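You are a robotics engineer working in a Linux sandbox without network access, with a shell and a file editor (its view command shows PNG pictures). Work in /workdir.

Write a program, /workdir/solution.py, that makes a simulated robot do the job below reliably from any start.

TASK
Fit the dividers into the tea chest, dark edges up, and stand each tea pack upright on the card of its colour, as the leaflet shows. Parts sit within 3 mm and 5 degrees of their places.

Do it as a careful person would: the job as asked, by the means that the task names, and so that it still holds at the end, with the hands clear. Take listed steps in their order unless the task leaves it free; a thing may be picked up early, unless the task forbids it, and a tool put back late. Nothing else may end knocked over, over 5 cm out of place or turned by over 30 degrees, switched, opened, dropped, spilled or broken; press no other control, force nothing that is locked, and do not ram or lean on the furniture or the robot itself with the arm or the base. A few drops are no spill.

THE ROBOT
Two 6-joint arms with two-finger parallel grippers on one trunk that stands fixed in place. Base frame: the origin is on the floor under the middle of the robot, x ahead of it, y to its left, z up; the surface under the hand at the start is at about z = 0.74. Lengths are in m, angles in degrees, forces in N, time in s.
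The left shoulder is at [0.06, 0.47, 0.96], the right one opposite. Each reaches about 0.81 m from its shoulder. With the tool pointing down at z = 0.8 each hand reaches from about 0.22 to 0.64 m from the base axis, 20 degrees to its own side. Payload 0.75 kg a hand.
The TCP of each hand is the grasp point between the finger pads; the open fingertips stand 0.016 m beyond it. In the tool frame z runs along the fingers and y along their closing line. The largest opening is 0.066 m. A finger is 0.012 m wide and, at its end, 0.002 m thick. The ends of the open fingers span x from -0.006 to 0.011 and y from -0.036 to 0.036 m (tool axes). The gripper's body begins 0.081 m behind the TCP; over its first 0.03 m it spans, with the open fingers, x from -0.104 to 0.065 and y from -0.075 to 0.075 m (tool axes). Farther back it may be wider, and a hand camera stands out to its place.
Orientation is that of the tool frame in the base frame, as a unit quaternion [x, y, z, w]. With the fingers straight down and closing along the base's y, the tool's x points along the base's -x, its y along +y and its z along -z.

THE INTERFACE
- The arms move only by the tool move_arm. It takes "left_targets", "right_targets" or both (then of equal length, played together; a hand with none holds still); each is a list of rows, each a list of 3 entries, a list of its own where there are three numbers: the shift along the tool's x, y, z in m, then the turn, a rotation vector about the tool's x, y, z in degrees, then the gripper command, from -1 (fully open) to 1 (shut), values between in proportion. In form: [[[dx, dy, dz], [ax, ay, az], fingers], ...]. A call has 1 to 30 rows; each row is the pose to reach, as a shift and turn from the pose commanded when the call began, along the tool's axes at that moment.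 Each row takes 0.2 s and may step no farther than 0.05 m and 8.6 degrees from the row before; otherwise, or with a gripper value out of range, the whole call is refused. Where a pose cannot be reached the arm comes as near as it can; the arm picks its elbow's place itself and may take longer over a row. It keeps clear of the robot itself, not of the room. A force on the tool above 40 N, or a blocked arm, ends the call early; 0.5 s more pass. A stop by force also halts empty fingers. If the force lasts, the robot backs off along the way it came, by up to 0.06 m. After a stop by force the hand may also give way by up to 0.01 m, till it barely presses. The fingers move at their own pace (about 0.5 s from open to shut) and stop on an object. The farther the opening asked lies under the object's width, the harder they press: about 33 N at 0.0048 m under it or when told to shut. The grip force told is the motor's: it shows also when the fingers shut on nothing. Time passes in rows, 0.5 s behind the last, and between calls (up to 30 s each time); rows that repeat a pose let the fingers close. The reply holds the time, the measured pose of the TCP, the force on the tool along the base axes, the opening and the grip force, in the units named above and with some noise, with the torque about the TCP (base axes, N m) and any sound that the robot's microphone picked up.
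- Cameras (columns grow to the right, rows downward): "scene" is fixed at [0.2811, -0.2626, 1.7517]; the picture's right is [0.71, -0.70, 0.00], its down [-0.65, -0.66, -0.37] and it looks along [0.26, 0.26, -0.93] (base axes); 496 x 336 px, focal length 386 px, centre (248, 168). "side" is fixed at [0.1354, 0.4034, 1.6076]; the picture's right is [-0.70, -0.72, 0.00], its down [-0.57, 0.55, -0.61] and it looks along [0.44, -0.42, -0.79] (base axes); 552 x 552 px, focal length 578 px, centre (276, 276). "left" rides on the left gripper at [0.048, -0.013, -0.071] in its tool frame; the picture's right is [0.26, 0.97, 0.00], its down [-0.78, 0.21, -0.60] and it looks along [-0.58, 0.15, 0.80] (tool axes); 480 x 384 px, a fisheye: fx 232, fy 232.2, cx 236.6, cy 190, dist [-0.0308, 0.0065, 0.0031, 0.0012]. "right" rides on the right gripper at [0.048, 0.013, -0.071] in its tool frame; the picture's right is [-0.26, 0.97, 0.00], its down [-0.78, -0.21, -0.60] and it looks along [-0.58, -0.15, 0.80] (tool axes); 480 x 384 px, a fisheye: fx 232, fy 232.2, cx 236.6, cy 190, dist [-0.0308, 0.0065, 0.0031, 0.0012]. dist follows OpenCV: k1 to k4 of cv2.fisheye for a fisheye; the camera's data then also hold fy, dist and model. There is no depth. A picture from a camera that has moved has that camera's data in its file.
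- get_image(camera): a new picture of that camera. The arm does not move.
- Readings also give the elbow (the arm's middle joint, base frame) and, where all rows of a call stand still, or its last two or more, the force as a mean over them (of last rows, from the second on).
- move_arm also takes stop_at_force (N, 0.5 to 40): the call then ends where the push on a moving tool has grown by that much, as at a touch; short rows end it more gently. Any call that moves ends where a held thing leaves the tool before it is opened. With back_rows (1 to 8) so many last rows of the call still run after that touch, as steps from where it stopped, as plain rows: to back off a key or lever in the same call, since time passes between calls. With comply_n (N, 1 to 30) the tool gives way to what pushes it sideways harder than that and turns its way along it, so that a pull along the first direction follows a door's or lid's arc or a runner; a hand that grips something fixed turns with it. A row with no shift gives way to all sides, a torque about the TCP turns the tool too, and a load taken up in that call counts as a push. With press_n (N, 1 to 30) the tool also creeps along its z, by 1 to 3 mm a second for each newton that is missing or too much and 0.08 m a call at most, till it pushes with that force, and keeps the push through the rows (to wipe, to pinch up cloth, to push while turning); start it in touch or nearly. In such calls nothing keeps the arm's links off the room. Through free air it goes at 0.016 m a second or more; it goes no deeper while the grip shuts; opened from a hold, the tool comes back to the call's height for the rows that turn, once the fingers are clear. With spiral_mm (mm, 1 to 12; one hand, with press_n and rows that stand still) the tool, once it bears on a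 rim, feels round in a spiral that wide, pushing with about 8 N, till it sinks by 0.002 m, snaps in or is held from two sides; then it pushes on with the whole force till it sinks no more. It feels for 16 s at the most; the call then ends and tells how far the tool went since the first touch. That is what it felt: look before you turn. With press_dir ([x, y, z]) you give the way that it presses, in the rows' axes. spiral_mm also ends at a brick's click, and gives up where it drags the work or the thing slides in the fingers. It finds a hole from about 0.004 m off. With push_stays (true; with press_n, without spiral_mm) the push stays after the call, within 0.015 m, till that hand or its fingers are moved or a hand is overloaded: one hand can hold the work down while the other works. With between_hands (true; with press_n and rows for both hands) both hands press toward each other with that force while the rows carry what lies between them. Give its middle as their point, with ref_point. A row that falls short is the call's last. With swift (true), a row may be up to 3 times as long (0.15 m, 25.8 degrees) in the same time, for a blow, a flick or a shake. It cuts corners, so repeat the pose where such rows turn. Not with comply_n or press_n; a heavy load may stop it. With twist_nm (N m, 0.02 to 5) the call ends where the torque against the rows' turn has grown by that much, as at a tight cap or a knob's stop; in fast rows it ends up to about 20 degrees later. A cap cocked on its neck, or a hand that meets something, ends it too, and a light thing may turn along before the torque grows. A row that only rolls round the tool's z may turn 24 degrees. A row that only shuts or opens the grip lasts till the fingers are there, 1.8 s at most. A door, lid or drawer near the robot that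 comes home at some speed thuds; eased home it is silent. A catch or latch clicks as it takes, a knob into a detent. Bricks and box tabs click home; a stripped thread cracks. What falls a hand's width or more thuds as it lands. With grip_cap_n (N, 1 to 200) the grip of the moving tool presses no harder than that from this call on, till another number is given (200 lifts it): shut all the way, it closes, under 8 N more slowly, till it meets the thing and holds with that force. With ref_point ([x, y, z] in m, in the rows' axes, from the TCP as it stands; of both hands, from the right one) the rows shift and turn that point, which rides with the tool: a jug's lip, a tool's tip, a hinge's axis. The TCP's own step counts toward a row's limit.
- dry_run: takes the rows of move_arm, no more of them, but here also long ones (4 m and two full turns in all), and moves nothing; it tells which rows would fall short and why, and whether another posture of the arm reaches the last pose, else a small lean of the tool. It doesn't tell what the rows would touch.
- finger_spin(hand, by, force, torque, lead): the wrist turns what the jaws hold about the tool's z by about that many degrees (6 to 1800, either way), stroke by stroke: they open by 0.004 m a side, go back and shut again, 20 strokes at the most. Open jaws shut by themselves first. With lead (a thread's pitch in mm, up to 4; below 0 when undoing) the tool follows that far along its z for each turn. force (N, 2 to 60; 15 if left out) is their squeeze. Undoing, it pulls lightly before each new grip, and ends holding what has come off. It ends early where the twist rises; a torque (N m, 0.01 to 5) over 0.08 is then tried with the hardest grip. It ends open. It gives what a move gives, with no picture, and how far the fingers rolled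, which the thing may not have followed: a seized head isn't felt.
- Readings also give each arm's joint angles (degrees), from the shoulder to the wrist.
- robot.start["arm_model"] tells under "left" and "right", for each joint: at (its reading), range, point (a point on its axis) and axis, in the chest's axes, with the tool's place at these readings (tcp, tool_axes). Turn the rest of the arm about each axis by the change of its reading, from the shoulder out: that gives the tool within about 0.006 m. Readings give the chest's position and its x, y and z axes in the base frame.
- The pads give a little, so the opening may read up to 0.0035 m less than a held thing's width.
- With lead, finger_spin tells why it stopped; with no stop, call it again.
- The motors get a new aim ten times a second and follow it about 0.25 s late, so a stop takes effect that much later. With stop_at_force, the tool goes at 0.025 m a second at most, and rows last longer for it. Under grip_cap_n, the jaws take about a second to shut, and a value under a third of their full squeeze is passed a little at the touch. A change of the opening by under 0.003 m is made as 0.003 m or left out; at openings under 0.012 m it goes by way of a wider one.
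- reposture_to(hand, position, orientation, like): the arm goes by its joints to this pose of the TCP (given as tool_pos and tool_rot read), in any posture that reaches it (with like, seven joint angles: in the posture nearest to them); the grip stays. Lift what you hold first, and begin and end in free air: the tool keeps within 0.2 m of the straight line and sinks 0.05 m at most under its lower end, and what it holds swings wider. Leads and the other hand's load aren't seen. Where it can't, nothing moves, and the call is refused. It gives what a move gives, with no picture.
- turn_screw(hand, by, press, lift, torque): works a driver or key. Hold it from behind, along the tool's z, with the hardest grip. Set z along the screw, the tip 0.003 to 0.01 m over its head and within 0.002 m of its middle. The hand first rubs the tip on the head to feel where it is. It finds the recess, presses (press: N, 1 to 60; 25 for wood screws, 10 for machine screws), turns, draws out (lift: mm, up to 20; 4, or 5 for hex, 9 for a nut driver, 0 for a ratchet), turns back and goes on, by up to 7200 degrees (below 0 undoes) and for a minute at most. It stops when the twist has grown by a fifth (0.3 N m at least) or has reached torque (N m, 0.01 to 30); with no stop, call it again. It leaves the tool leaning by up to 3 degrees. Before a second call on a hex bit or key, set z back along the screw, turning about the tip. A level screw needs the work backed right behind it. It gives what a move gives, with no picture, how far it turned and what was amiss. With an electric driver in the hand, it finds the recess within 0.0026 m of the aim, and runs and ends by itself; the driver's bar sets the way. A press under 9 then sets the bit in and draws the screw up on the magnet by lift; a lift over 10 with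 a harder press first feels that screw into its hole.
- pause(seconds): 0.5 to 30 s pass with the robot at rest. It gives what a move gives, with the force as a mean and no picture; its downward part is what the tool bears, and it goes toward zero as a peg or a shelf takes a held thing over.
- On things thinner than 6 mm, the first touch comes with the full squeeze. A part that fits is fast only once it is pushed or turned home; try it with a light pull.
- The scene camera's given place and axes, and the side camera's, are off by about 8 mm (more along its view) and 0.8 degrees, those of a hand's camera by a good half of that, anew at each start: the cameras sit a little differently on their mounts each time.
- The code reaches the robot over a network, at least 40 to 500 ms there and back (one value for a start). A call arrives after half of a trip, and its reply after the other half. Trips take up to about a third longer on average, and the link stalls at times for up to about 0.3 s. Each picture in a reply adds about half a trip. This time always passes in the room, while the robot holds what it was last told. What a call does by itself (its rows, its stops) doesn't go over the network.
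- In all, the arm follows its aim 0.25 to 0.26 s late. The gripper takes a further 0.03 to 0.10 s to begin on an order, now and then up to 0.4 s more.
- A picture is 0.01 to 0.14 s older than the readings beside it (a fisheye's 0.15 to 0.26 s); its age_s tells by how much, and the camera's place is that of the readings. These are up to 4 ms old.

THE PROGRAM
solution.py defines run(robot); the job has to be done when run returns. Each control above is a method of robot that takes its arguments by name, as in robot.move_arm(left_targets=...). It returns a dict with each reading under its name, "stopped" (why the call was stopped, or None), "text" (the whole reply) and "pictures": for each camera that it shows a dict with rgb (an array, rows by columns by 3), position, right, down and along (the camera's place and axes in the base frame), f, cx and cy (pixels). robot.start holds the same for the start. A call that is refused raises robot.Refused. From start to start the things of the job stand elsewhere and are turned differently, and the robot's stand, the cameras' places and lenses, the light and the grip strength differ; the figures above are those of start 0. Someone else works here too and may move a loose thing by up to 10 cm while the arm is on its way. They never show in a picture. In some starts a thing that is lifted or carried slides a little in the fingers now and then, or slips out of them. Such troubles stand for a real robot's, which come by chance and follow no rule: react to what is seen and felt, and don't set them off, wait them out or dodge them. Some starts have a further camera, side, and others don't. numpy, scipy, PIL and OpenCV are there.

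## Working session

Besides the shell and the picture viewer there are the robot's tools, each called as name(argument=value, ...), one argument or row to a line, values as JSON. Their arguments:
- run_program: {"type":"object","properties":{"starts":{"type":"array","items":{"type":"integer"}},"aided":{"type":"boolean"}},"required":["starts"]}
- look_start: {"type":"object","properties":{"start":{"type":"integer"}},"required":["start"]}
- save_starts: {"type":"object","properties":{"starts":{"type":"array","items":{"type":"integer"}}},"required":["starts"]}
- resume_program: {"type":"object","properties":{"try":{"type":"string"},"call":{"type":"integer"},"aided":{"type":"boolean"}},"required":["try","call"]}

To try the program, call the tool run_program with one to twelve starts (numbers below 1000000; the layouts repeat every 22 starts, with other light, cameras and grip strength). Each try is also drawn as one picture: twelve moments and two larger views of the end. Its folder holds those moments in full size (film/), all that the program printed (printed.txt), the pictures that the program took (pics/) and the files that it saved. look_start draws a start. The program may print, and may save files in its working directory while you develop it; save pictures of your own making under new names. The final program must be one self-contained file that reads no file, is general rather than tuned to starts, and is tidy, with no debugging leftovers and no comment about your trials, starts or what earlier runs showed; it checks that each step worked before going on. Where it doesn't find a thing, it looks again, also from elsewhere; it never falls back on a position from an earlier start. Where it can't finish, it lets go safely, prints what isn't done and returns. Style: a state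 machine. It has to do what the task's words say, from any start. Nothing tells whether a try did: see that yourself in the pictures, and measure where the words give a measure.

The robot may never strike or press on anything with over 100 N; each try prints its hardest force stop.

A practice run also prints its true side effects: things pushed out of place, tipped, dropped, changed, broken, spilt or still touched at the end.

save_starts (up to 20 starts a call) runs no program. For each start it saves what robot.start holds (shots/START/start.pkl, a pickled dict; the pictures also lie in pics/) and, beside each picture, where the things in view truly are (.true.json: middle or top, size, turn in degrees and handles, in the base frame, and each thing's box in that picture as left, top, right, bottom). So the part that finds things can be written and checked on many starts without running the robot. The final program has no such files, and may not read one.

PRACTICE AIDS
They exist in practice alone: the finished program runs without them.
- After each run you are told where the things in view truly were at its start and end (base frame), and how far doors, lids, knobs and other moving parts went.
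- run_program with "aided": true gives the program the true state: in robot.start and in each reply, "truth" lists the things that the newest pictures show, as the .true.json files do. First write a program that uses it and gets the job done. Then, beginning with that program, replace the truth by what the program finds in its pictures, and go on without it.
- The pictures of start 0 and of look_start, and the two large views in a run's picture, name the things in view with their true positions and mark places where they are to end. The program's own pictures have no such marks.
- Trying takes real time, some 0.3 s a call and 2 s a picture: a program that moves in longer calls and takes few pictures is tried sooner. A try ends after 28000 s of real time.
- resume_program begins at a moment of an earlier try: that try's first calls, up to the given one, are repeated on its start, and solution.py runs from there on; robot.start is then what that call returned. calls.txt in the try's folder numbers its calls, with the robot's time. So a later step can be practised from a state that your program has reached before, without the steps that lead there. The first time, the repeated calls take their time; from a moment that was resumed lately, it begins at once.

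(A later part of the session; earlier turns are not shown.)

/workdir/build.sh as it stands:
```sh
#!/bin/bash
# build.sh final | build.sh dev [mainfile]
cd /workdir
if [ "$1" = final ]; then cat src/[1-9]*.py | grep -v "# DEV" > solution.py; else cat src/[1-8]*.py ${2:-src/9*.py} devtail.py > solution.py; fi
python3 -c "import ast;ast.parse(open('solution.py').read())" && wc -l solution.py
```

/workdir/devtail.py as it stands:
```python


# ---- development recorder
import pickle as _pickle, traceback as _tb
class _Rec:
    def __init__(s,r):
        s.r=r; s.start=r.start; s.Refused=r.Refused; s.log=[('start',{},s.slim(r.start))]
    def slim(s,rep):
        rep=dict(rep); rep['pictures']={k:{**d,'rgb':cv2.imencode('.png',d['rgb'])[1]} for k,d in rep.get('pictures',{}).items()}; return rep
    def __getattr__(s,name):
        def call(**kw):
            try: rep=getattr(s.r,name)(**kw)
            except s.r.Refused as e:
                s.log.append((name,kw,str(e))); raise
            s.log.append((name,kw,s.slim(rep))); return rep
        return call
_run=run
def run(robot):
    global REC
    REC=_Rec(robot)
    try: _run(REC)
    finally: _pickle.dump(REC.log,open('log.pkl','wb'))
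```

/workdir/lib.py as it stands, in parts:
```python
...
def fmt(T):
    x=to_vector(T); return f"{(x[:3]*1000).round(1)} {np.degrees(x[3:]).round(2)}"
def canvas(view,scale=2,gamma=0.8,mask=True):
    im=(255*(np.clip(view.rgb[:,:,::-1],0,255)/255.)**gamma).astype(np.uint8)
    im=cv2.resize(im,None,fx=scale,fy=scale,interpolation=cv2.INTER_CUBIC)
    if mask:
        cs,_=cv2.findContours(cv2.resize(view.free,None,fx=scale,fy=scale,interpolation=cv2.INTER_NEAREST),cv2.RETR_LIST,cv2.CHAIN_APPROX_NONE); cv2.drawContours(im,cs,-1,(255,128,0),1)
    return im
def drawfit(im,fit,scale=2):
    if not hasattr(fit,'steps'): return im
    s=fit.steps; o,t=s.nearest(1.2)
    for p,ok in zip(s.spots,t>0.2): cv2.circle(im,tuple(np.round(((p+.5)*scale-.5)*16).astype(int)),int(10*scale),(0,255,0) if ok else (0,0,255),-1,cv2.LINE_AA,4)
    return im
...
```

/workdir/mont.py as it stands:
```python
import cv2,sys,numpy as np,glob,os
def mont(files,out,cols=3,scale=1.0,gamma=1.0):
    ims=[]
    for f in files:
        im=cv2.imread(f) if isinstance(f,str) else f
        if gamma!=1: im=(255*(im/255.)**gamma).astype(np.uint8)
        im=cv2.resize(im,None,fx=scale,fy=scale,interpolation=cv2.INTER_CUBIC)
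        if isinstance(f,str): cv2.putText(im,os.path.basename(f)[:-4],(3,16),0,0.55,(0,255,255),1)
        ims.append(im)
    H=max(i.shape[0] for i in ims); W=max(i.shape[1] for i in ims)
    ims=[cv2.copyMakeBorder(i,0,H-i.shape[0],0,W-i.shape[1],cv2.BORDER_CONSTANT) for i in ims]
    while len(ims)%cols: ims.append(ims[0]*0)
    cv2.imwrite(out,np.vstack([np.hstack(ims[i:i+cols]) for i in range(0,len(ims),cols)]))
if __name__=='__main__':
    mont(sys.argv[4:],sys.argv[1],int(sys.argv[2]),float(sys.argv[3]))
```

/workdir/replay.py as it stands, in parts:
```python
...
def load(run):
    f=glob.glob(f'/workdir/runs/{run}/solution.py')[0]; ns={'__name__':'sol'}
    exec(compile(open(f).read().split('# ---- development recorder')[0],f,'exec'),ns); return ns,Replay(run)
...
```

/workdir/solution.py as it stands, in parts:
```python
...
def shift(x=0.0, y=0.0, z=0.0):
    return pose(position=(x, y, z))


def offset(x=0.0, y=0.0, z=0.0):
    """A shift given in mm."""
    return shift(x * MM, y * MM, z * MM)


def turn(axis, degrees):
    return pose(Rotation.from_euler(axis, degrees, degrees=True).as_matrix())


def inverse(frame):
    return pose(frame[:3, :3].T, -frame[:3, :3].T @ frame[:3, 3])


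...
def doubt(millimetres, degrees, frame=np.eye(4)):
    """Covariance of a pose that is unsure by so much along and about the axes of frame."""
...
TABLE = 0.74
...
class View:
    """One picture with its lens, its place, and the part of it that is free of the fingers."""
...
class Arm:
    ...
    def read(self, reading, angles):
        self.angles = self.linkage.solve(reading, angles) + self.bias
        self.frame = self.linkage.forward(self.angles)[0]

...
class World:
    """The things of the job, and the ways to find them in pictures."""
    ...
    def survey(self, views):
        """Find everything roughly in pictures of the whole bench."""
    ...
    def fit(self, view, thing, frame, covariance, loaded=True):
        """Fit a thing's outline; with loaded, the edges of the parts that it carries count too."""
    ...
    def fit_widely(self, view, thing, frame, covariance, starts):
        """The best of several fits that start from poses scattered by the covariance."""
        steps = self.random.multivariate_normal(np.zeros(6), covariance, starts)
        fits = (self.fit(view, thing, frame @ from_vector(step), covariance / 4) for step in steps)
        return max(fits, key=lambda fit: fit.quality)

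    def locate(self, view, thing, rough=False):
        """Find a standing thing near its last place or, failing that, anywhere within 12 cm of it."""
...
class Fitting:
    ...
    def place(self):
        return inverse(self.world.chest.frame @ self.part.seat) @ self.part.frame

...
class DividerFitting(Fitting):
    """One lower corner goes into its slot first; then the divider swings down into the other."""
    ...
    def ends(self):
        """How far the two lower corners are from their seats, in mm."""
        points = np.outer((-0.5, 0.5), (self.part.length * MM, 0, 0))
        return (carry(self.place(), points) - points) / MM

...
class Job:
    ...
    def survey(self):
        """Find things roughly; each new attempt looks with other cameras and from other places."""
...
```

View /workdir/v/m.png

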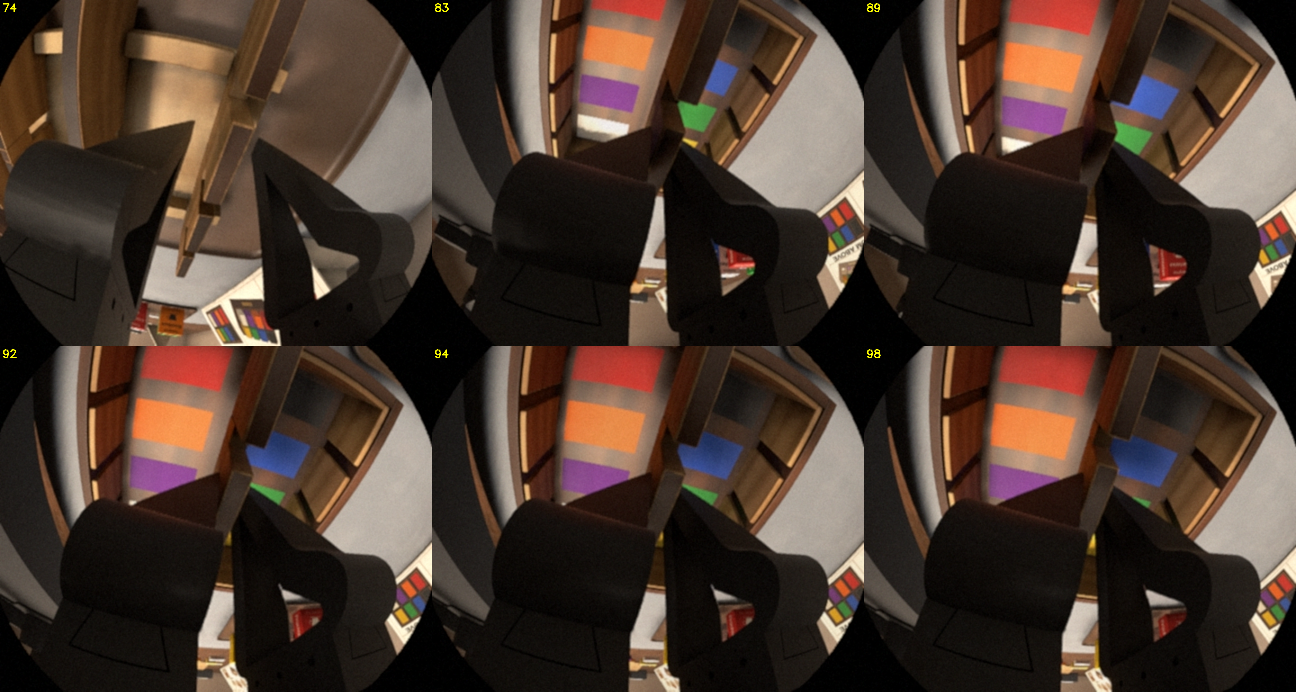

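```bash
cd /workdir && ./build.sh dev; cat trall.sh; cat show.py; cat replay.py
```

```text
1914 solution.py
#!/bin/bash
# trall.sh NNN: trace all tries of a run, two at a time
cd /workdir; ls runs | grep "^$1" | OMP_NUM_THREADS=1 OPENBLAS_NUM_THREADS=1 xargs -P2 -n1 python3 trace.py > /dev/null
"""show.py RUN cols scale i j k...: montage of annotated (or raw) pictures"""
import sys,os,cv2,pickle
from mont import mont
run=sys.argv[1]; L=None; ims=[]
for a in sys.argv[4:]:
    raw=a.endswith('r'); i=int(a.rstrip('r')); f=f'/tmp/tr/{run}/{i:04d}.jpg'
    if os.path.exists(f) and not raw: ims.append(cv2.imread(f)); continue
    L=L or pickle.load(open(f'/workdir/runs/{run}/log.pkl','rb'))
    im=cv2.resize(cv2.imdecode(list(L[i][2]['pictures'].values())[0]['rgb'],1)[:,:,::-1],None,fx=2,fy=2,interpolation=cv2.INTER_CUBIC); cv2.putText(im,str(i),(5,25),0,0.8,(0,255,255),2); ims.append(im)
mont(ims,'/workdir/v/m.png',int(sys.argv[2]),float(sys.argv[3]))
"""Re-run a try's own program on its recorded replies, with hooks."""
import lib, glob, re
from lib import np
class Done(BaseException): pass
class Replay:
    class Refused(Exception): pass
    def __init__(s,run):
        s.log=lib.loadlog(run); s.start=s.log[0][2]; s.i=0; s.truth={}; s.time=0
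    def __getattr__(s,name):
        def call(**kw):
            s.i+=1
            if s.i>=len(s.log): raise Done('end')
            n,k,rep=s.log[s.i]
            if n!=name: raise Done(f'diverged at {s.i}')
            if isinstance(rep,str): raise s.Refused(rep)
            s.time=rep.get('time',s.time)
            return rep
        return call
def load(run):
    f=glob.glob(f'/workdir/runs/{run}/solution.py')[0]; ns={'__name__':'sol'}
    exec(compile(open(f).read().split('# ---- development recorder')[0],f,'exec'),ns); return ns,Replay(run)
def play(ns,rob):
    try: ns['run'](rob)
    except Done as e: print('replay:',e)
```

run_program(
  starts=[146],
  aided=true,
)

```text
start 146: the program ran to its end; ended at 722 s after 408 calls; force stops 0; side effects: none; picture: runs/051_start146/film.png
truly, at the start (base frame, m): long divider middle [0.607, 0.258, 0.773], turned -81.0 degrees; short divider middle [0.429, 0.23, 0.773], turned -81.0 degrees; short divider middle [0.489, 0.239, 0.773], turned -81.0 degrees; short divider middle [0.548, 0.249, 0.773], turned -81.0 degrees; black tea pack middle [0.645, -0.454, 0.785], turned -80.0 degrees; blue tea pack middle [0.52, -0.307, 0.785], turned -84.0 degrees; green tea pack middle [0.734, -0.357, 0.785], turned -84.0 degrees; yellow tea pack middle [0.545, -0.469, 0.785], turned -81.0 degrees; red tea pack middle [0.621, -0.292, 0.785], turned -83.0 degrees; orange tea pack middle [0.722, -0.276, 0.785], turned -82.0 degrees; purple tea pack middle [0.532, -0.388, 0.785], turned -79.0 degrees; white tea pack middle [0.639, -0.388, 0.785], turned 93.0 degrees; cocoa drink box middle [0.367, -0.919, 0.757], turned 11.0 degrees; divider holder middle [0.518, 0.244, 0.753], turned -81.0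 degrees; divider tray middle [0.538, 0.247, 0.746], turned -81.0 degrees; tea chest middle [0.544, -0.088, 0.77], turned -81.0 degrees
truly, at the end (base frame, m): long divider middle [0.539, -0.066, 0.774], turned -100.0 degrees; short divider middle [0.547, -0.02, 0.774], turned -10.0 degrees; short divider middle [0.53, -0.114, 0.774], turned -10.0 degrees; short divider middle [0.539, -0.067, 0.774], turned -10.0 degrees; black tea pack middle [0.589, -0.003, 0.792], turned -100.0 degrees; blue tea pack middle [0.581, -0.05, 0.792], turned -100.0 degrees; green tea pack middle [0.573, -0.098, 0.792], turned -100.0 degrees; yellow tea pack middle [0.564, -0.145, 0.792], turned -101.0 degrees; red tea pack middle [0.513, 0.01, 0.792], turned -99.0 degrees; orange tea pack middle [0.505, -0.037, 0.792], turned -100.0 degrees; purple tea pack middle [0.495, -0.083, 0.792], turned -100.0 degrees; white tea pack middle [0.486, -0.131, 0.792], turned 80.0 degrees; breakfast tray middle [0.374, 0.665, 0.749], turned -81.0 degrees; cocoa drink box middle [0.367, -0.919, 0.757], turned 11.0 degrees
```

```bash
cd /workdir && python3 trace.py 051_start146; F=$(ls runs/051_start146/trace.txt /tmp/051_start146.txt 2>/dev/null | head -1); echo $F; grep -n "STATE" $F | head -12; awk '$1>=54 && $1<=90' $F | cut -c1-170 | head -150
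```

```text
/workdir/runs/051_start146/trace.txt
runs/051_start146/trace.txt
1:   0 STATE survey None t=0
2:   3 STATE calibrate None t=4
53:  35 STATE bring_tray None t=60
54:  35 STATE bring_chest None t=60
69:  50 STATE fit_long_divider None t=90
70:  50 STATE pick_part long divider t=90
97:  60 STATE fit_part long divider t=111
242:  74 STATE check_part long divider t=144
248:  76 STATE fit_long_divider long divider t=145
249:  76 STATE fit_short_dividers None t=145
250:  76 STATE pick_part middle divider t=145
263:  85 STATE fit_part middle divider t=159
  54       fit divider holder q=0.74 n=661 d= [ 0.7  1.9 -0.3] [-0.23 -0.57  0.11]
  54       fit divider holder q=0.74 n=661 d= [ 0.7  1.9 -0.3] [-0.23 -0.58  0.11]
  54       fit divider holder q=0.74 n=661 d= [ 4.5 -3.2 -0.3] [-0.23 -0.58  0.11]
  54       fit divider holder q=0.74 n=661 d= [ 0. -0.  0.] [-0.01 -0.03  0.01]
  54       fit divider holder q=0.65 n=377 d= [-12.   -0.1   0.1] [-0.34 -0.06  0.07]
  54       fit divider holder q=0.34 n=532 d= [ 0.2 -0.2  0.7] [-0.3  -0.16  0.04]
  54       fit divider holder q=0.40 n=555 d= [ 0.2 -0.3  0. ] [-0.51 -0.23  0.  ]
  54       fit divider holder q=0.51 n=671 d= [12.3  0.2  0.1] [ 0.28 -0.31  0.06]
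  54       fit long divider q=0.87 n=308 d= [ 0.2  0.1 -1.1] [-0.23 -0.08  0.03]
  55    move l [604. 277. 824.] err [-0.2 -0.5 -0.2] [0.2 0.2 0.1] w=30.0 F=[-0.6, -0.5, 1.2]
  56       fit divider holder q=0.75 n=456 d= [-0.4  0.4  0.1] [-0.61 -0.71  0.05]
  56       fit long divider q=0.92 n=248 d= [-0.2  0.  -0.1] [ 0.03  0.01 -0.02]
  57    move l [603. 277. 788.] err [0.3 0.3 0.5] [ 0.2  0.3 -0.2] w=30.0 F=[0.5, -0.6, 1.4]
  58       fit divider holder q=0.68 n=345 d= [-0.9  0.9  1.4] [-0.2  -0.27  0.13]
  58       fit divider holder q=0.67 n=346 d= [-0.9  0.9  1.4] [-0.21 -0.29  0.12]
  58       fit divider holder q=0.16 n=409 d= [ 3.1 12.  -0.4] [ 0.17 -1.39  0.82]
  58       fit divider holder q=0.67 n=345 d= [ 0. -0. -0.] [-0.01 -0.01 -0.  ]
  58       fit divider holder q=0.37 n=89 d= [-10.    0.5   0.9] [-0.15 -0.24 -0.21]
  58       fit divider holder q=0.40 n=315 d= [-0.1 -0.1  0.7] [-0.56  0.01 -0.1 ]
  58       fit divider holder q=0.53 n=261 d= [ 0.5 -1.7 -2.2] [-1.38 -0.12 -0.23]
  58       fit divider holder q=0.45 n=407 d= [12.7 -0.6 -1.9] [-0.36 -0.26 -0.02]
  58       fit long divider q=0.77 n=244 d= [-0.2  0.4  0.2] [ 0.6   0.03 -0.  ]
  59    grip (0.0, 200) w=6.9
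  60    move l [603. 278. 859.] err [-1.2  0.6 -4.9] [ 0.2  0.5 -0.2] w=6.9 F=[0.6, 0.1, -1.7]
  60 STATE fit_part long divider t=111
  60   > run
  61    move l [329. -21. 864.] err [0.1 2.1 0.6] [-0.1 -0.3 -0.4] w=6.9 F=[0.8, 0.7, 0.6]  at [ 7.9  1.  66.8  5.2 -0.6 99. ]
  62       fit long divider q=0.60 n=58 d= [0.3 0.2 0.1] [0.45 0.41 0.12]
  62       fit long divider q=0.64 n=58 d= [4.  0.3 0.9] [0.67 1.3  0.42]
  62       fit long divider q=0.62 n=59 d= [3.6 0.5 4.8] [0.58 2.3  0.45]
  62       fit long divider q=0.60 n=60 d= [3.1 0.6 8.1] [0.47 3.59 0.45]
  62       fit long divider q=0.65 n=57 d= [-0.1  0.2  1.8] [0.64 0.23 0.27]
  62       fit long divider q=0.65 n=58 d= [-0.6  0.4  5.3] [0.54 1.46 0.3 ]
  62       fit long divider q=0.58 n=60 d= [-1.   0.5  8.6] [0.41 2.68 0.29]
  62       fit long divider q=0.67 n=57 d= [-4.2  0.1  2.7] [ 0.6  -0.82  0.13]
  62       fit long divider q=0.61 n=58 d= [-4.7  0.3  6. ] [0.49 0.47 0.12]
  62       fit long divider q=0.58 n=61 d= [-5.1  0.4  8.7] [0.32 1.83 0.07]
  62       fit long divider q=0.12 n=162 d= [-0.8  0.3 10.6] [-0.1   0.67  0.04]
  62       fit long divider q=0.07 n=146 d= [-2.2  0.   4. ] [-0.08  2.51 -0.13]
  62       fit long divider q=0.07 n=140 d= [ 0.6 -0.1 -8.5] [ 0.03  6.48 -0.22]
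  62       fit long divider q=0.11 n=123 d= [ 2.3 -0.2 -6.4] [ 0.16 -3.17  0.34]
  62       fit long divider q=0.10 n=128 d= [ 0.5 -0.2 -8.1] [0.28 2.6  0.03]
  62       fit long divider q=0.12 n=119 d= [ 5.2 -0.1 -6.9] [ 0.09 -6.06  0.44]
  62       fit long divider q=0.09 n=130 d= [ 4.6 -0.1 -4.3] [ 0.24 -7.1   0.47]
  62       fit long divider q=0.14 n=112 d= [ 1.6 -0.1 -5.1] [0.18 3.32 0.19]
  62       fit long divider q=0.32 n=72 d= [-7.2 -0.2 -1.4] [-0.18 15.23 -0.75]
  62       fit long divider q=0.17 n=93 d= [-2.3 -0.1 -1.9] [-0.02  6.87 -0.33]
  62       fit long divider q=0.66 n=57 d= [-3.   0.  -1.1] [ 0.64 10.84  0.07]
  62       fit long divider q=0.23 n=93 d= [-1.2 -0.2 -7.1] [ 0.24  3.53 -0.14]
  62       fit long divider q=0.65 n=57 d= [-0.1  0.2  1.8] [0.64 0.23 0.27]
  62       fit long divider q=0.58 n=63 d= [-1.4  0.6 10.5] [0.31 3.68 0.24]
  62       fit long divider q=0.65 n=58 d= [2.6 0.4 4.8] [  0.58 -10.33   0.44]
  62       fit long divider q=0.58 n=66 d= [ 2.4  0.8 13.2] [ 0.28 -6.58  0.42]
  62       fit long divider q=0.23 n=61 d= [4.8 0.5 2.5] [  0.65 -13.46   0.72]
  62       fit long divider q=0.45 n=69 d= [ 5.1  1.  14.7] [  0.27 -15.2    0.56]
  62       fit long divider q=0.13 n=59 d= [ 2.  -0.   5.7] [-0.08 -6.87 -0.08]
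  62       fit long divider q=0.18 n=94 d= [2.7 0.1 0.6] [ 0.16 -6.57  0.35]
  62       fit long divider q=0.14 n=62 d= [5.6 0.  7.7] [ -0.15 -17.56  -0.03]
  62       fit long divider q=0.07 n=82 d= [ 1.1 -0.   3.2] [-0.07 -1.99 -0.13]
  62       fit long divider q=0.08 n=51 d= [ 6.8 -0.1  1.5] [ -0.1  -10.03   0.37]
  62       fit long divider q=0.10 n=86 d= [6.  0.2 7.5] [  0.05 -17.23   0.12]
  62       fit long divider q=0.16 n=46 d= [1.8 0.  5.6] [-0.01 -4.6   0.02]
  62       fit long divider q=0.03 n=43 d= [3.5 0.  3.2] [ -0.05 -10.56   0.18]
  62       fit chest q=0.93 n=389 d= [ 1.  -0.9 -0.4] [-0.17 -0.07  0.07]
  62       fit chest q=0.94 n=389 d= [ 1.  -1.  -0.4] [-0.23 -0.14  0.07]
  62    SEEN [ 7.2  0.8 68.2  4.7 -1.3 98.9] [ 6.  -0.2 83.5] [ 0.34 -9.24 -0.61]
  63    move l [330. -21. 863.] err [ 0.2 -0.4  0.1] [-0.2 -0.4 -0.1] w=6.9 F=[-0.6, 1.6, -0.1]  at [10.6  0.7 66.1  7.8  0.  98.7]
  63   > enter_near_slot
  64    move l [330. -21. 833.] err [ 0.8  0.3 -0.2] [-0.1 -0.2  0.1] w=6.9 F=[-0.2, -0.6, 0.1]  at [ 9.8  0.9 35.9  7.   0.9 68.3]
  65    FEEL l [329. -10. 833.] err [-0.5 -1.8 -0.3] [ 0.1 -0.1 -0.1] w=6.9 F=[2.1, -3.2, -2.6]  at [ 0.7 -0.4 35.9 -2.  -0.7 67.7]
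  66       fit long divider q=0.67 n=58 d= [-0.1  0.2  0.1] [0.46 0.07 0.11]
  66       fit long divider q=0.65 n=58 d= [ 3.7  0.3 -0.3] [0.63 1.16 0.33]
  66       fit long divider q=0.65 n=60 d= [3.1 0.5 3.7] [0.58 2.29 0.38]
  66       fit long divider q=0.61 n=61 d= [2.5 0.6 7.4] [0.49 3.57 0.38]
  66       fit long divider q=0.67 n=58 d= [-0.5  0.2  0.6] [0.59 0.23 0.19]
  66       fit long divider q=0.66 n=59 d= [-1.1  0.4  4.4] [0.54 1.44 0.23]
  66       fit long divider q=0.61 n=61 d= [-1.7  0.5  8.1] [0.44 2.65 0.23]
  66       fit long divider q=0.66 n=57 d= [-4.5  0.1  1.8] [ 0.56 -1.01  0.07]
  66       fit long divider q=0.67 n=58 d= [-5.2  0.2  5.3] [0.48 0.39 0.08]
  66       fit long divider q=0.63 n=61 d= [-5.8  0.4  8.8] [0.37 1.66 0.08]
  66       fit chest q=0.91 n=328 d= [0.5 0.3 0.1] [-0.   -0.14 -0.02]
  66       fit chest q=0.91 n=329 d= [0.5 0.3 0.1] [-0.01 -0.26  0.02]
  66    SEEN [ 0.9 -0.6 36.  -1.7 -0.9 67.7] [-0.4 -0.8 51.8] [-0.09 -9.55 -0.1 ]
  66   > enter_far_slot
  67    FEEL l [330. -16. 822.] err [-0.3 -1.   0.2] [-0.   0.1 -0. ] w=6.9 F=[-1.4, 3.9, -0.6]  at [-0.5 -0.4 36.3 -0.5 -0.4 38.4]
  68       fit long divider q=0.64 n=58 d= [-0.1  0.2  0.1] [0.44 0.08 0.21]
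  68       fit long divider q=0.67 n=58 d= [ 4.   0.3 -0.3] [0.56 1.01 0.41]
  68       fit long divider q=0.64 n=60 d= [3.4 0.5 4.1] [0.5  1.98 0.49]
  68       fit long divider q=0.64 n=60 d= [2.9 0.6 8.4] [0.43 2.97 0.53]
  68       fit long divider q=0.67 n=58 d= [-0.3  0.2  0.5] [0.56 0.17 0.27]
  68       fit long divider q=0.65 n=59 d= [-0.8  0.4  4.8] [0.48 1.13 0.34]
  68       fit long divider q=0.64 n=60 d= [-1.3  0.5  9.1] [0.39 2.07 0.39]
  68       fit long divider q=0.66 n=57 d= [-4.6  0.1  1.3] [ 0.53 -0.72  0.14]
  68       fit long divider q=0.67 n=58 d= [-5.1  0.2  5.7] [0.46 0.19 0.2 ]
  68       fit long divider q=0.64 n=60 d= [-5.5  0.4  9.9] [0.36 1.14 0.24]
  68       fit long divider q=0.17 n=96 d= [ 4.8  0.  -6. ] [ 0.06 -3.8   0.25]
  68       fit long divider q=0.13 n=100 d= [ 3.2  0.2 11.9] [ -0.12 -13.99   0.32]
  68       fit long divider q=0.14 n=127 d= [ 6.3 -0.1 -5.5] [ 0.15 -2.31  0.24]
  68       fit long divider q=0.17 n=89 d= [ 1.3  0.2 -4.1] [-0.38 11.79 -0.36]
  68       fit long divider q=0.17 n=119 d= [ 5.2 -0.  -9.3] [-0.05  3.86  0.08]
  68       fit long divider q=0.08 n=117 d= [-1.1  0.   4.2] [-0.19  1.13 -0.16]
  68       fit long divider q=0.17 n=108 d= [ 9.7 -0.  -2. ] [ 0.04 -6.07  0.43]
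  68       fit long divider q=0.12 n=104 d= [-0.3 -0.1 -2. ] [-0.03  2.78 -0.15]
  68       fit long divider q=0.36 n=70 d= [-7.9 -0.3 -0.4] [ 0.02 16.02 -0.44]
  68       fit long divider q=0.16 n=103 d= [ -0.7  -0.4 -10.3] [ 0.24 11.86 -0.2 ]
  68       fit long divider q=0.66 n=57 d= [-3.6  0.1 -2.7] [ 0.58 10.92  0.07]
  68       fit long divider q=0.14 n=89 d= [-2.  -0.2 -4.9] [ 0.12  0.93 -0.15]
  68       fit long divider q=0.67 n=58 d= [-0.3  0.2  0.5] [0.56 0.17 0.27]
  68       fit long divider q=0.63 n=61 d= [-1.6  0.6 11.7] [0.33 2.81 0.41]
  68       fit long divider q=0.66 n=59 d= [2.6 0.4 4.1] [  0.49 -10.62   0.47]
  68       fit long divider q=0.62 n=64 d= [ 2.2  0.8 14.5] [ 0.25 -7.68  0.55]
  68       fit long divider q=0.32 n=67 d= [4.3 0.  3.4] [-0.1  -6.28  0.07]
  68       fit long divider q=0.48 n=62 d= [ 5.7  1.  17.5] [  0.21 -17.15   0.75]
  68       fit long divider q=0.17 n=55 d= [-0.4 -0.1  5.5] [-0.12 -4.47 -0.14]
  68       fit long divider q=0.14 n=98 d= [7.8 0.1 0.6] [ 0.26 -9.39  0.45]
  68       fit long divider q=0.09 n=63 d= [4.7 0.2 2.8] [  0.13 -14.03   0.09]
  68       fit long divider q=0.04 n=74 d= [ 4.2  0.2 -0.3] [ 0.18 -4.91  0.25]
  68       fit long divider q=0.10 n=38 d= [ 3.3 -0.   2.6] [ -0.1  -12.61   0.2 ]
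  68       fit long divider q=0.07 n=72 d= [6.8 0.3 3. ] [  0.18 -14.31   0.18]
  68       fit long divider q=0.15 n=34 d= [ 0.9  0.  -6.2] [-0.02  4.23  0.15]
  68       fit long divider q=0.09 n=30 d= [0.9 0.  2.3] [ -0.05 -10.73   0.11]
  68       fit chest q=0.90 n=297 d= [-0.7 -0.  -0.4] [-0.08 -0.04 -0.04]
  68       fit chest q=0.89 n=298 d= [-0.7 -0.1 -0.5] [-0.1  -0.1  -0.03]
  68    SEEN [-0.6  0.1 36.8 -0.6  0.6 38.6] [-0.6  0.3 37.7] [-0.22 -0.52  0.14]
  69    FEEL l [329. -18. 799.] err [-0.1  0.8 -1.5] [0.4 0.3 0.1] w=6.9 F=[-1.3, 1.0, 0.7]  at [-1.  -0.4 13.  -1.  -0.  11.8]
  69   > finish
  70    FEEL l [329. -18. 781.] err [0.4 0.2 5. ] [0.3 0.2 0.2] w=6.9 F=[-2.6, 4.5, 7.5]  at [-0.3  0.1  1.4 -0.3  0.6  0.4]
  71       fit long divider q=0.55 n=57 d= [0.4 0.2 0.1] [0.47 0.16 0.28]
  71       fit long divider q=0.54 n=72 d= [-4.   0.   1.8] [ 0.49 -1.92  0.02]
  71       fit long divider q=0.39 n=56 d= [-5.1 -0.1  5.5] [ 0.2  -0.11  0.09]
  71       fit long divider q=0.39 n=56 d= [-5.8  0.   8.7] [0.08 1.52 0.05]
  71       fit long divider q=0.57 n=61 d= [3.  0.3 0.1] [0.61 0.35 0.31]
  71       fit long divider q=0.44 n=44 d= [2.2 0.1 4.6] [0.13 1.57 0.5 ]
  71       fit long divider q=0.44 n=44 d= [1.9 0.2 9.3] [0.06 2.3  0.56]
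  71       fit long divider q=0.58 n=62 d= [-1.4  0.2  0.7] [ 0.57 -0.27  0.18]
  71       fit long divider q=0.45 n=44 d= [-2.1  0.   5.2] [0.16 0.79 0.34]
  71       fit long divider q=0.42 n=45 d= [-2.4  0.2  9.8] [0.08 1.6  0.4 ]
  71       fit long divider q=0.25 n=64 d= [ 4.6 -0.1 -6.4] [0.17 0.76 0.14]
  71       fit long divider q=0.25 n=45 d= [ 3.8  0.3 10.7] [ -0.24 -12.58   0.3 ]
  71       fit long divider q=0.12 n=70 d= [  1.1  -0.2 -10.6] [ 0.15  6.93 -0.21]
  71       fit long divider q=0.21 n=79 d= [ 1.9 -0.2  7.6] [ 0.13 -0.87 -0.13]
  71       fit long divider q=0.16 n=97 d= [1.9 0.1 0.1] [  0.15 -16.18   0.63]
  71       fit long divider q=0.09 n=55 d= [ 5.5  0.3 -2.9] [-0.03  0.33  0.51]
  71       fit long divider q=0.17 n=81 d= [ 1.4 -0.1 -5.8] [ 0.05  6.98 -0.05]
  71       fit long divider q=0.22 n=53 d= [ 1.8 -0.1 -5. ] [0.23 4.68 0.3 ]
  71       fit long divider q=0.26 n=57 d= [-6.2 -0.1  4.8] [-0.23  9.97 -0.39]
  71       fit long divider q=0.15 n=70 d= [-1.  -0.2 -5.4] [ 0.06  7.63 -0.24]
  71       fit long divider q=0.41 n=57 d= [-7.3 -0.2  3.9] [-0.04  3.6  -0.29]
  71       fit long divider q=0.23 n=72 d= [  2.9  -0.3 -13.6] [0.3  7.84 0.07]
  71       fit long divider q=0.57 n=61 d= [3.  0.3 0.1] [0.61 0.35 0.31]
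```

```bash
cd /workdir && cat > /tmp/g.py <<'E'
import sys,glob,cv2,json,numpy as np
from mont import mont
ims=[]
for a in (83,89,92,94,98,101,103,108):
    f=glob.glob(f'/workdir/runs/049_start146/pics/{int(a):03d}_*.png')[0]
    j=json.load(open(f[:-3]+'json')); print(a,j['position'],j['along'])
    im=cv2.imread(f); im=(255*(im/255.)**0.55).astype(np.uint8)
    im=cv2.resize(im,(960,768),interpolation=cv2.INTER_CUBIC); cv2.putText(im,str(a),(5,25),0,0.8,(0,255,255),2); ims.append(im)
mont(ims,'/workdir/v/m.png',3,0.62)
E
python3 - < /tmp/g.py; ls runs/049_start146/film
```

```text
83 [0.3159, 0.043, 0.9232] [0.1541, -0.7521, -0.6408]
89 [0.316, 0.0523, 0.8914] [0.1466, -0.7634, -0.6291]
92 [0.318, 0.0379, 0.8944] [0.1555, -0.6576, -0.7371]
94 [0.3176, 0.0381, 0.8929] [0.1517, -0.656, -0.7394]
98 [0.3194, 0.0349, 0.8846] [0.1558, -0.6483, -0.7453]
101 [0.3208, 0.0239, 0.888] [0.1614, -0.5699, -0.8057]
103 [0.3195, 0.0133, 0.8862] [0.155, -0.5022, -0.8508]
108 [0.3205, 0.0104, 0.9421] [0.1586, -0.4838, -0.8607]
00_0s.png
01_17s.png
02_32s.png
03_53s.png
04_66s.png
05_85s.png
06_98s.png
07_118s.png
08_139s.png
09_171s.png
10_190s.png
11_228s.png
```

View /workdir/v/m.png

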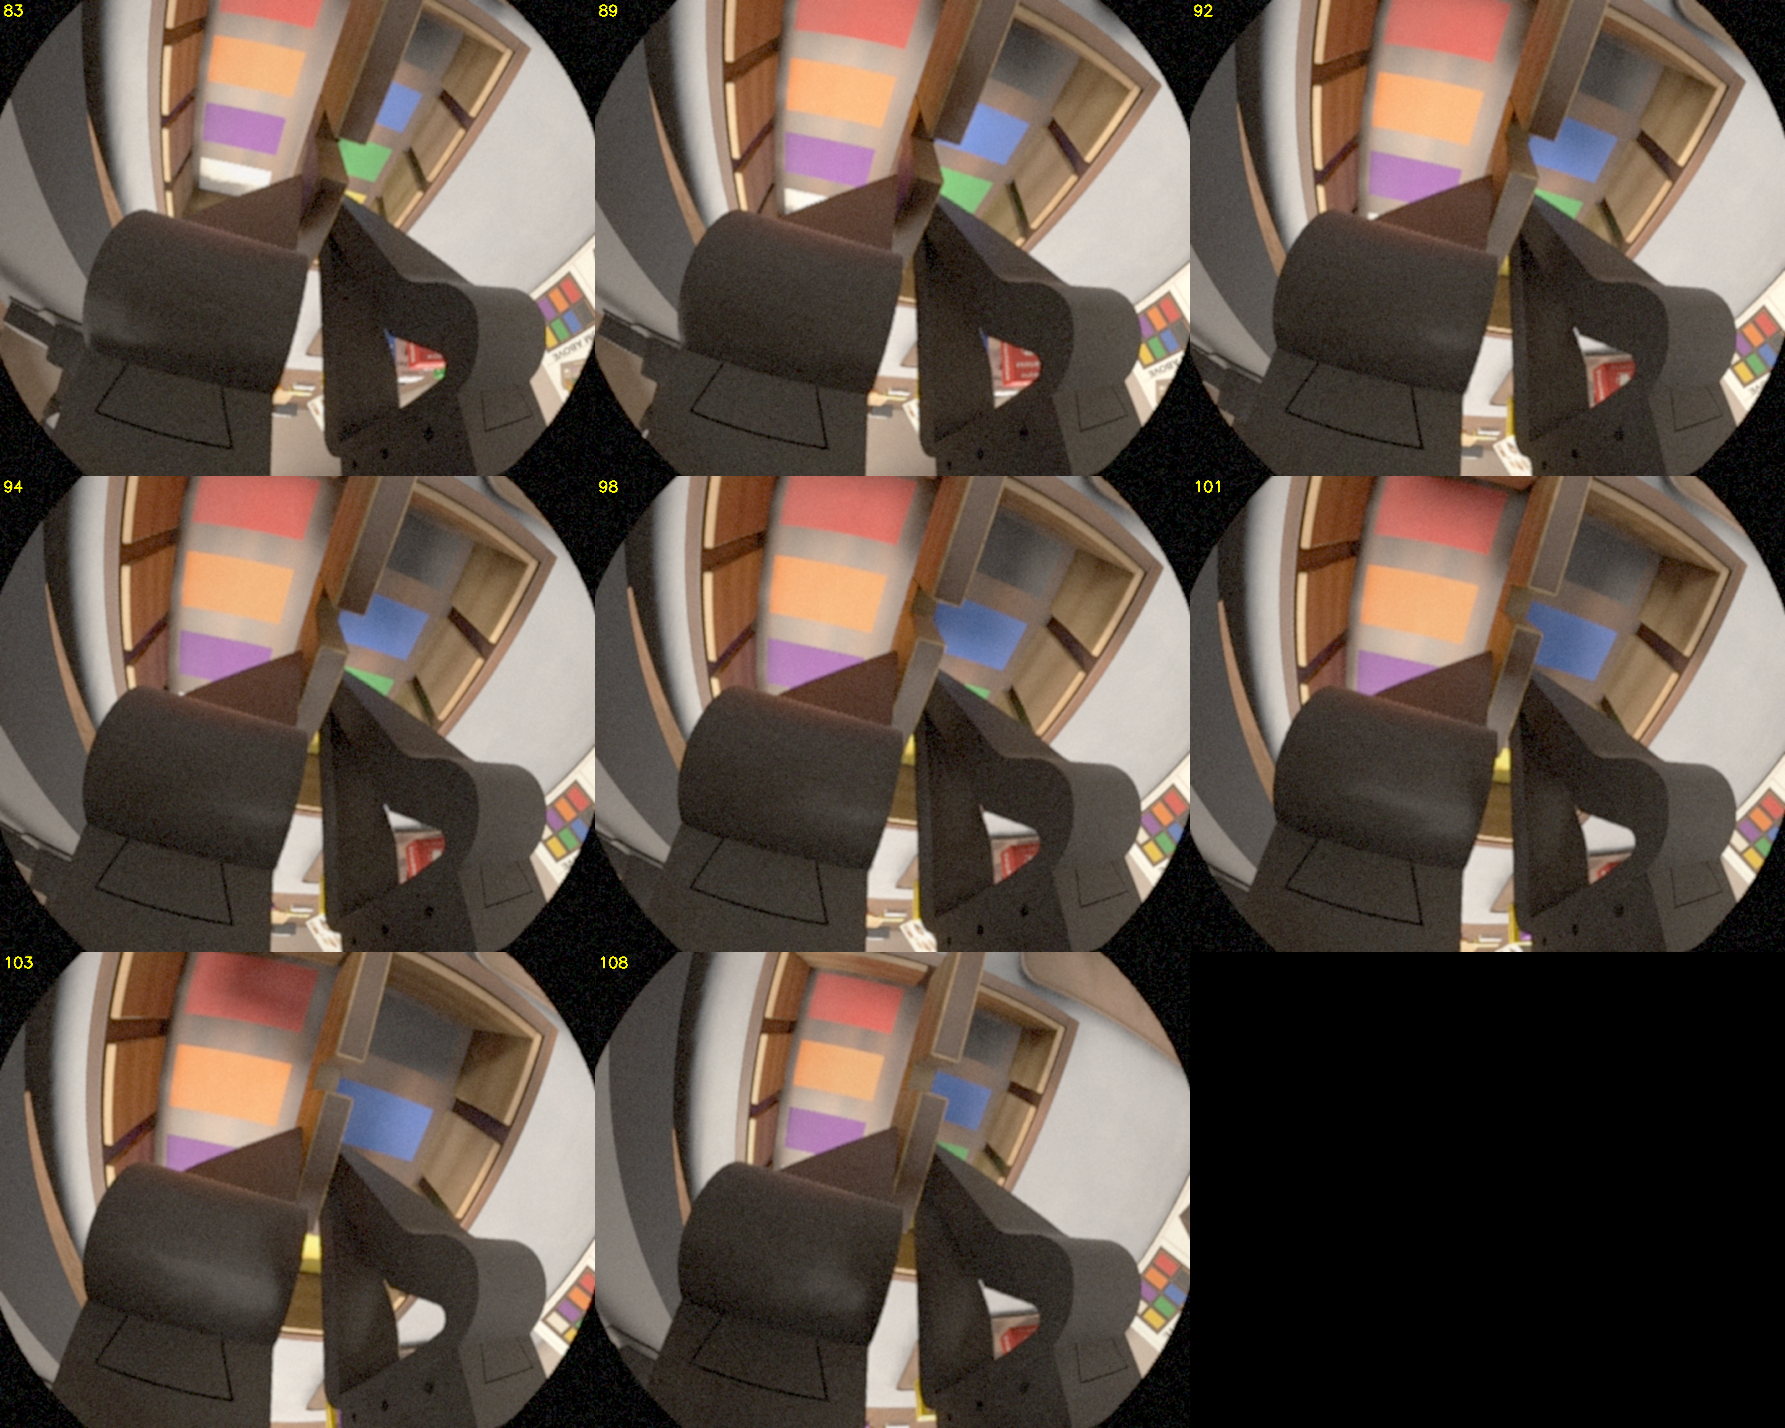

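```bash
cd /workdir && cat lib.py | head -70; cat > /tmp/g2.py <<'E'
import pickle,glob,json,cv2,numpy as np,lib
from lib import fmt
from mont import mont
ns={}; exec(open('solution.py').read().split('# ---- development recorder')[0],ns); globals().update(ns)
np.set_printoptions(suppress=True,precision=1,linewidth=200)
def pic(a,run='049_start146'):
    f=glob.glob(f'/workdir/runs/{run}/pics/{int(a):03d}_*.png')[0]
    j=json.load(open(f[:-3]+'json')); j['rgb']=cv2.imread(f)[:,:,::-1]; return j
w=World(); w.survey([View(pic(3))])
bal=View(pic(33)).balance
d=w.dividers[0]
ims=[]
def draw(v,fits,t):
    im=lib.canvas(v,2,mask=False); im=(255*(im/255.)**0.6).astype(np.uint8)
    for f in fits: lib.drawfit(im,f)
    cv2.putText(im,t,(5,25),0,0.8,(0,255,255),2); ims.append(im)
for a in (69,72,74):
    v=View(pic(a),None,bal); w.locate(v,w.holder,rough=a==69); f=w.fit(v,d,d.frame,doubt(*d.PLAY)); d.frame=f.frame
    print(a,'q',f.quality,'in holder',fmt(d.local),'in cam',fmt(inverse(v.place)@d.frame))
draw(v,[f],'74')
held=inverse(v.place)@d.frame; d.carrier=None
w.chest.frame=shift(0.325,-0.04,TABLE)@turn('z',3)
for a in (83,89,92,94,98):
    v=View(pic(a),None,bal); d.frame=v.place@held
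    fc=w.fit_widely(v,w.chest,w.chest.frame,doubt(12,3),12); w.chest.frame=fc.frame
    f=w.fit(v,d,d.frame,doubt((2.5,1,2.5),(0.5,3,0.5),offset(-24,0,22)))
    print(a,'chest',round(fc.quality,2),fmt(fc.frame),'div',round(f.quality,2),fmt(inverse(d.frame)@f.frame))
    F=DividerFitting(w,None,d); print('   rigid',F.ends().ravel()); d.frame=f.frame; print('   fitted',F.ends().ravel())
    draw(v,[f,fc],str(a))
mont(ims,'/workdir/v/m.png',3,0.62)
E
python3 - < /tmp/g2.py
```

```text
# dev: load the sources into one namespace
import glob as _g, pickle, sys, time, json
for _f in sorted(_g.glob('/workdir/src/[1-8]*.py')): exec(compile(open(_f).read(),_f,'exec'))
from mont import mont
np.set_printoptions(suppress=True,linewidth=200,precision=2)
def fmt(T):
    x=to_vector(T); return f"{(x[:3]*1000).round(1)} {np.degrees(x[3:]).round(2)}"
def canvas(view,scale=2,gamma=0.8,mask=True):
    im=(255*(np.clip(view.rgb[:,:,::-1],0,255)/255.)**gamma).astype(np.uint8)
    im=cv2.resize(im,None,fx=scale,fy=scale,interpolation=cv2.INTER_CUBIC)
    if mask:
        cs,_=cv2.findContours(cv2.resize(view.free,None,fx=scale,fy=scale,interpolation=cv2.INTER_NEAREST),cv2.RETR_LIST,cv2.CHAIN_APPROX_NONE); cv2.drawContours(im,cs,-1,(255,128,0),1)
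    return im
def drawfit(im,fit,scale=2):
    if not hasattr(fit,'steps'): return im
    s=fit.steps; o,t=s.nearest(1.2)
    for p,ok in zip(s.spots,t>0.2): cv2.circle(im,tuple(np.round(((p+.5)*scale-.5)*16).astype(int)),int(10*scale),(0,255,0) if ok else (0,0,255),-1,cv2.LINE_AA,4)
    return im
def drawbox(im,view,T,size,scale=2,col=(0,255,0)):
    x,y,z=np.array(size)*(.5,.5,1)*MM; c=np.array([(-x,-y,z),(x,-y,z),(x,y,z),(-x,y,z),(-x,-y,z)])
    P=np.vstack([np.linspace(a,b,10) for a,b in zip(c,c[1:])])
    cv2.polylines(im,[np.round(((view.pixels(P,T)+.5)*scale-.5)*16).astype(np.int32)],False,col,1,cv2.LINE_AA,4); return im
def tpose(t,z): return shift(*t['centre'][:2],z)@turn('z',t['yaw']+90)
def loadlog(run):
    L=pickle.load(open(_g.glob(f'/workdir/runs/{run}/log.pkl')[0],'rb'))
    for n,kw,rep in L:
        if isinstance(rep,dict):
            for d in rep['pictures'].values(): d['rgb']=cv2.imdecode(d['rgb'],1)
    return LTraceback (most recent call last):
  File "<stdin>", line 18, in <module>
  File "<string>", line 1000, in locate
Setback: the divider holder is not to be seen
```

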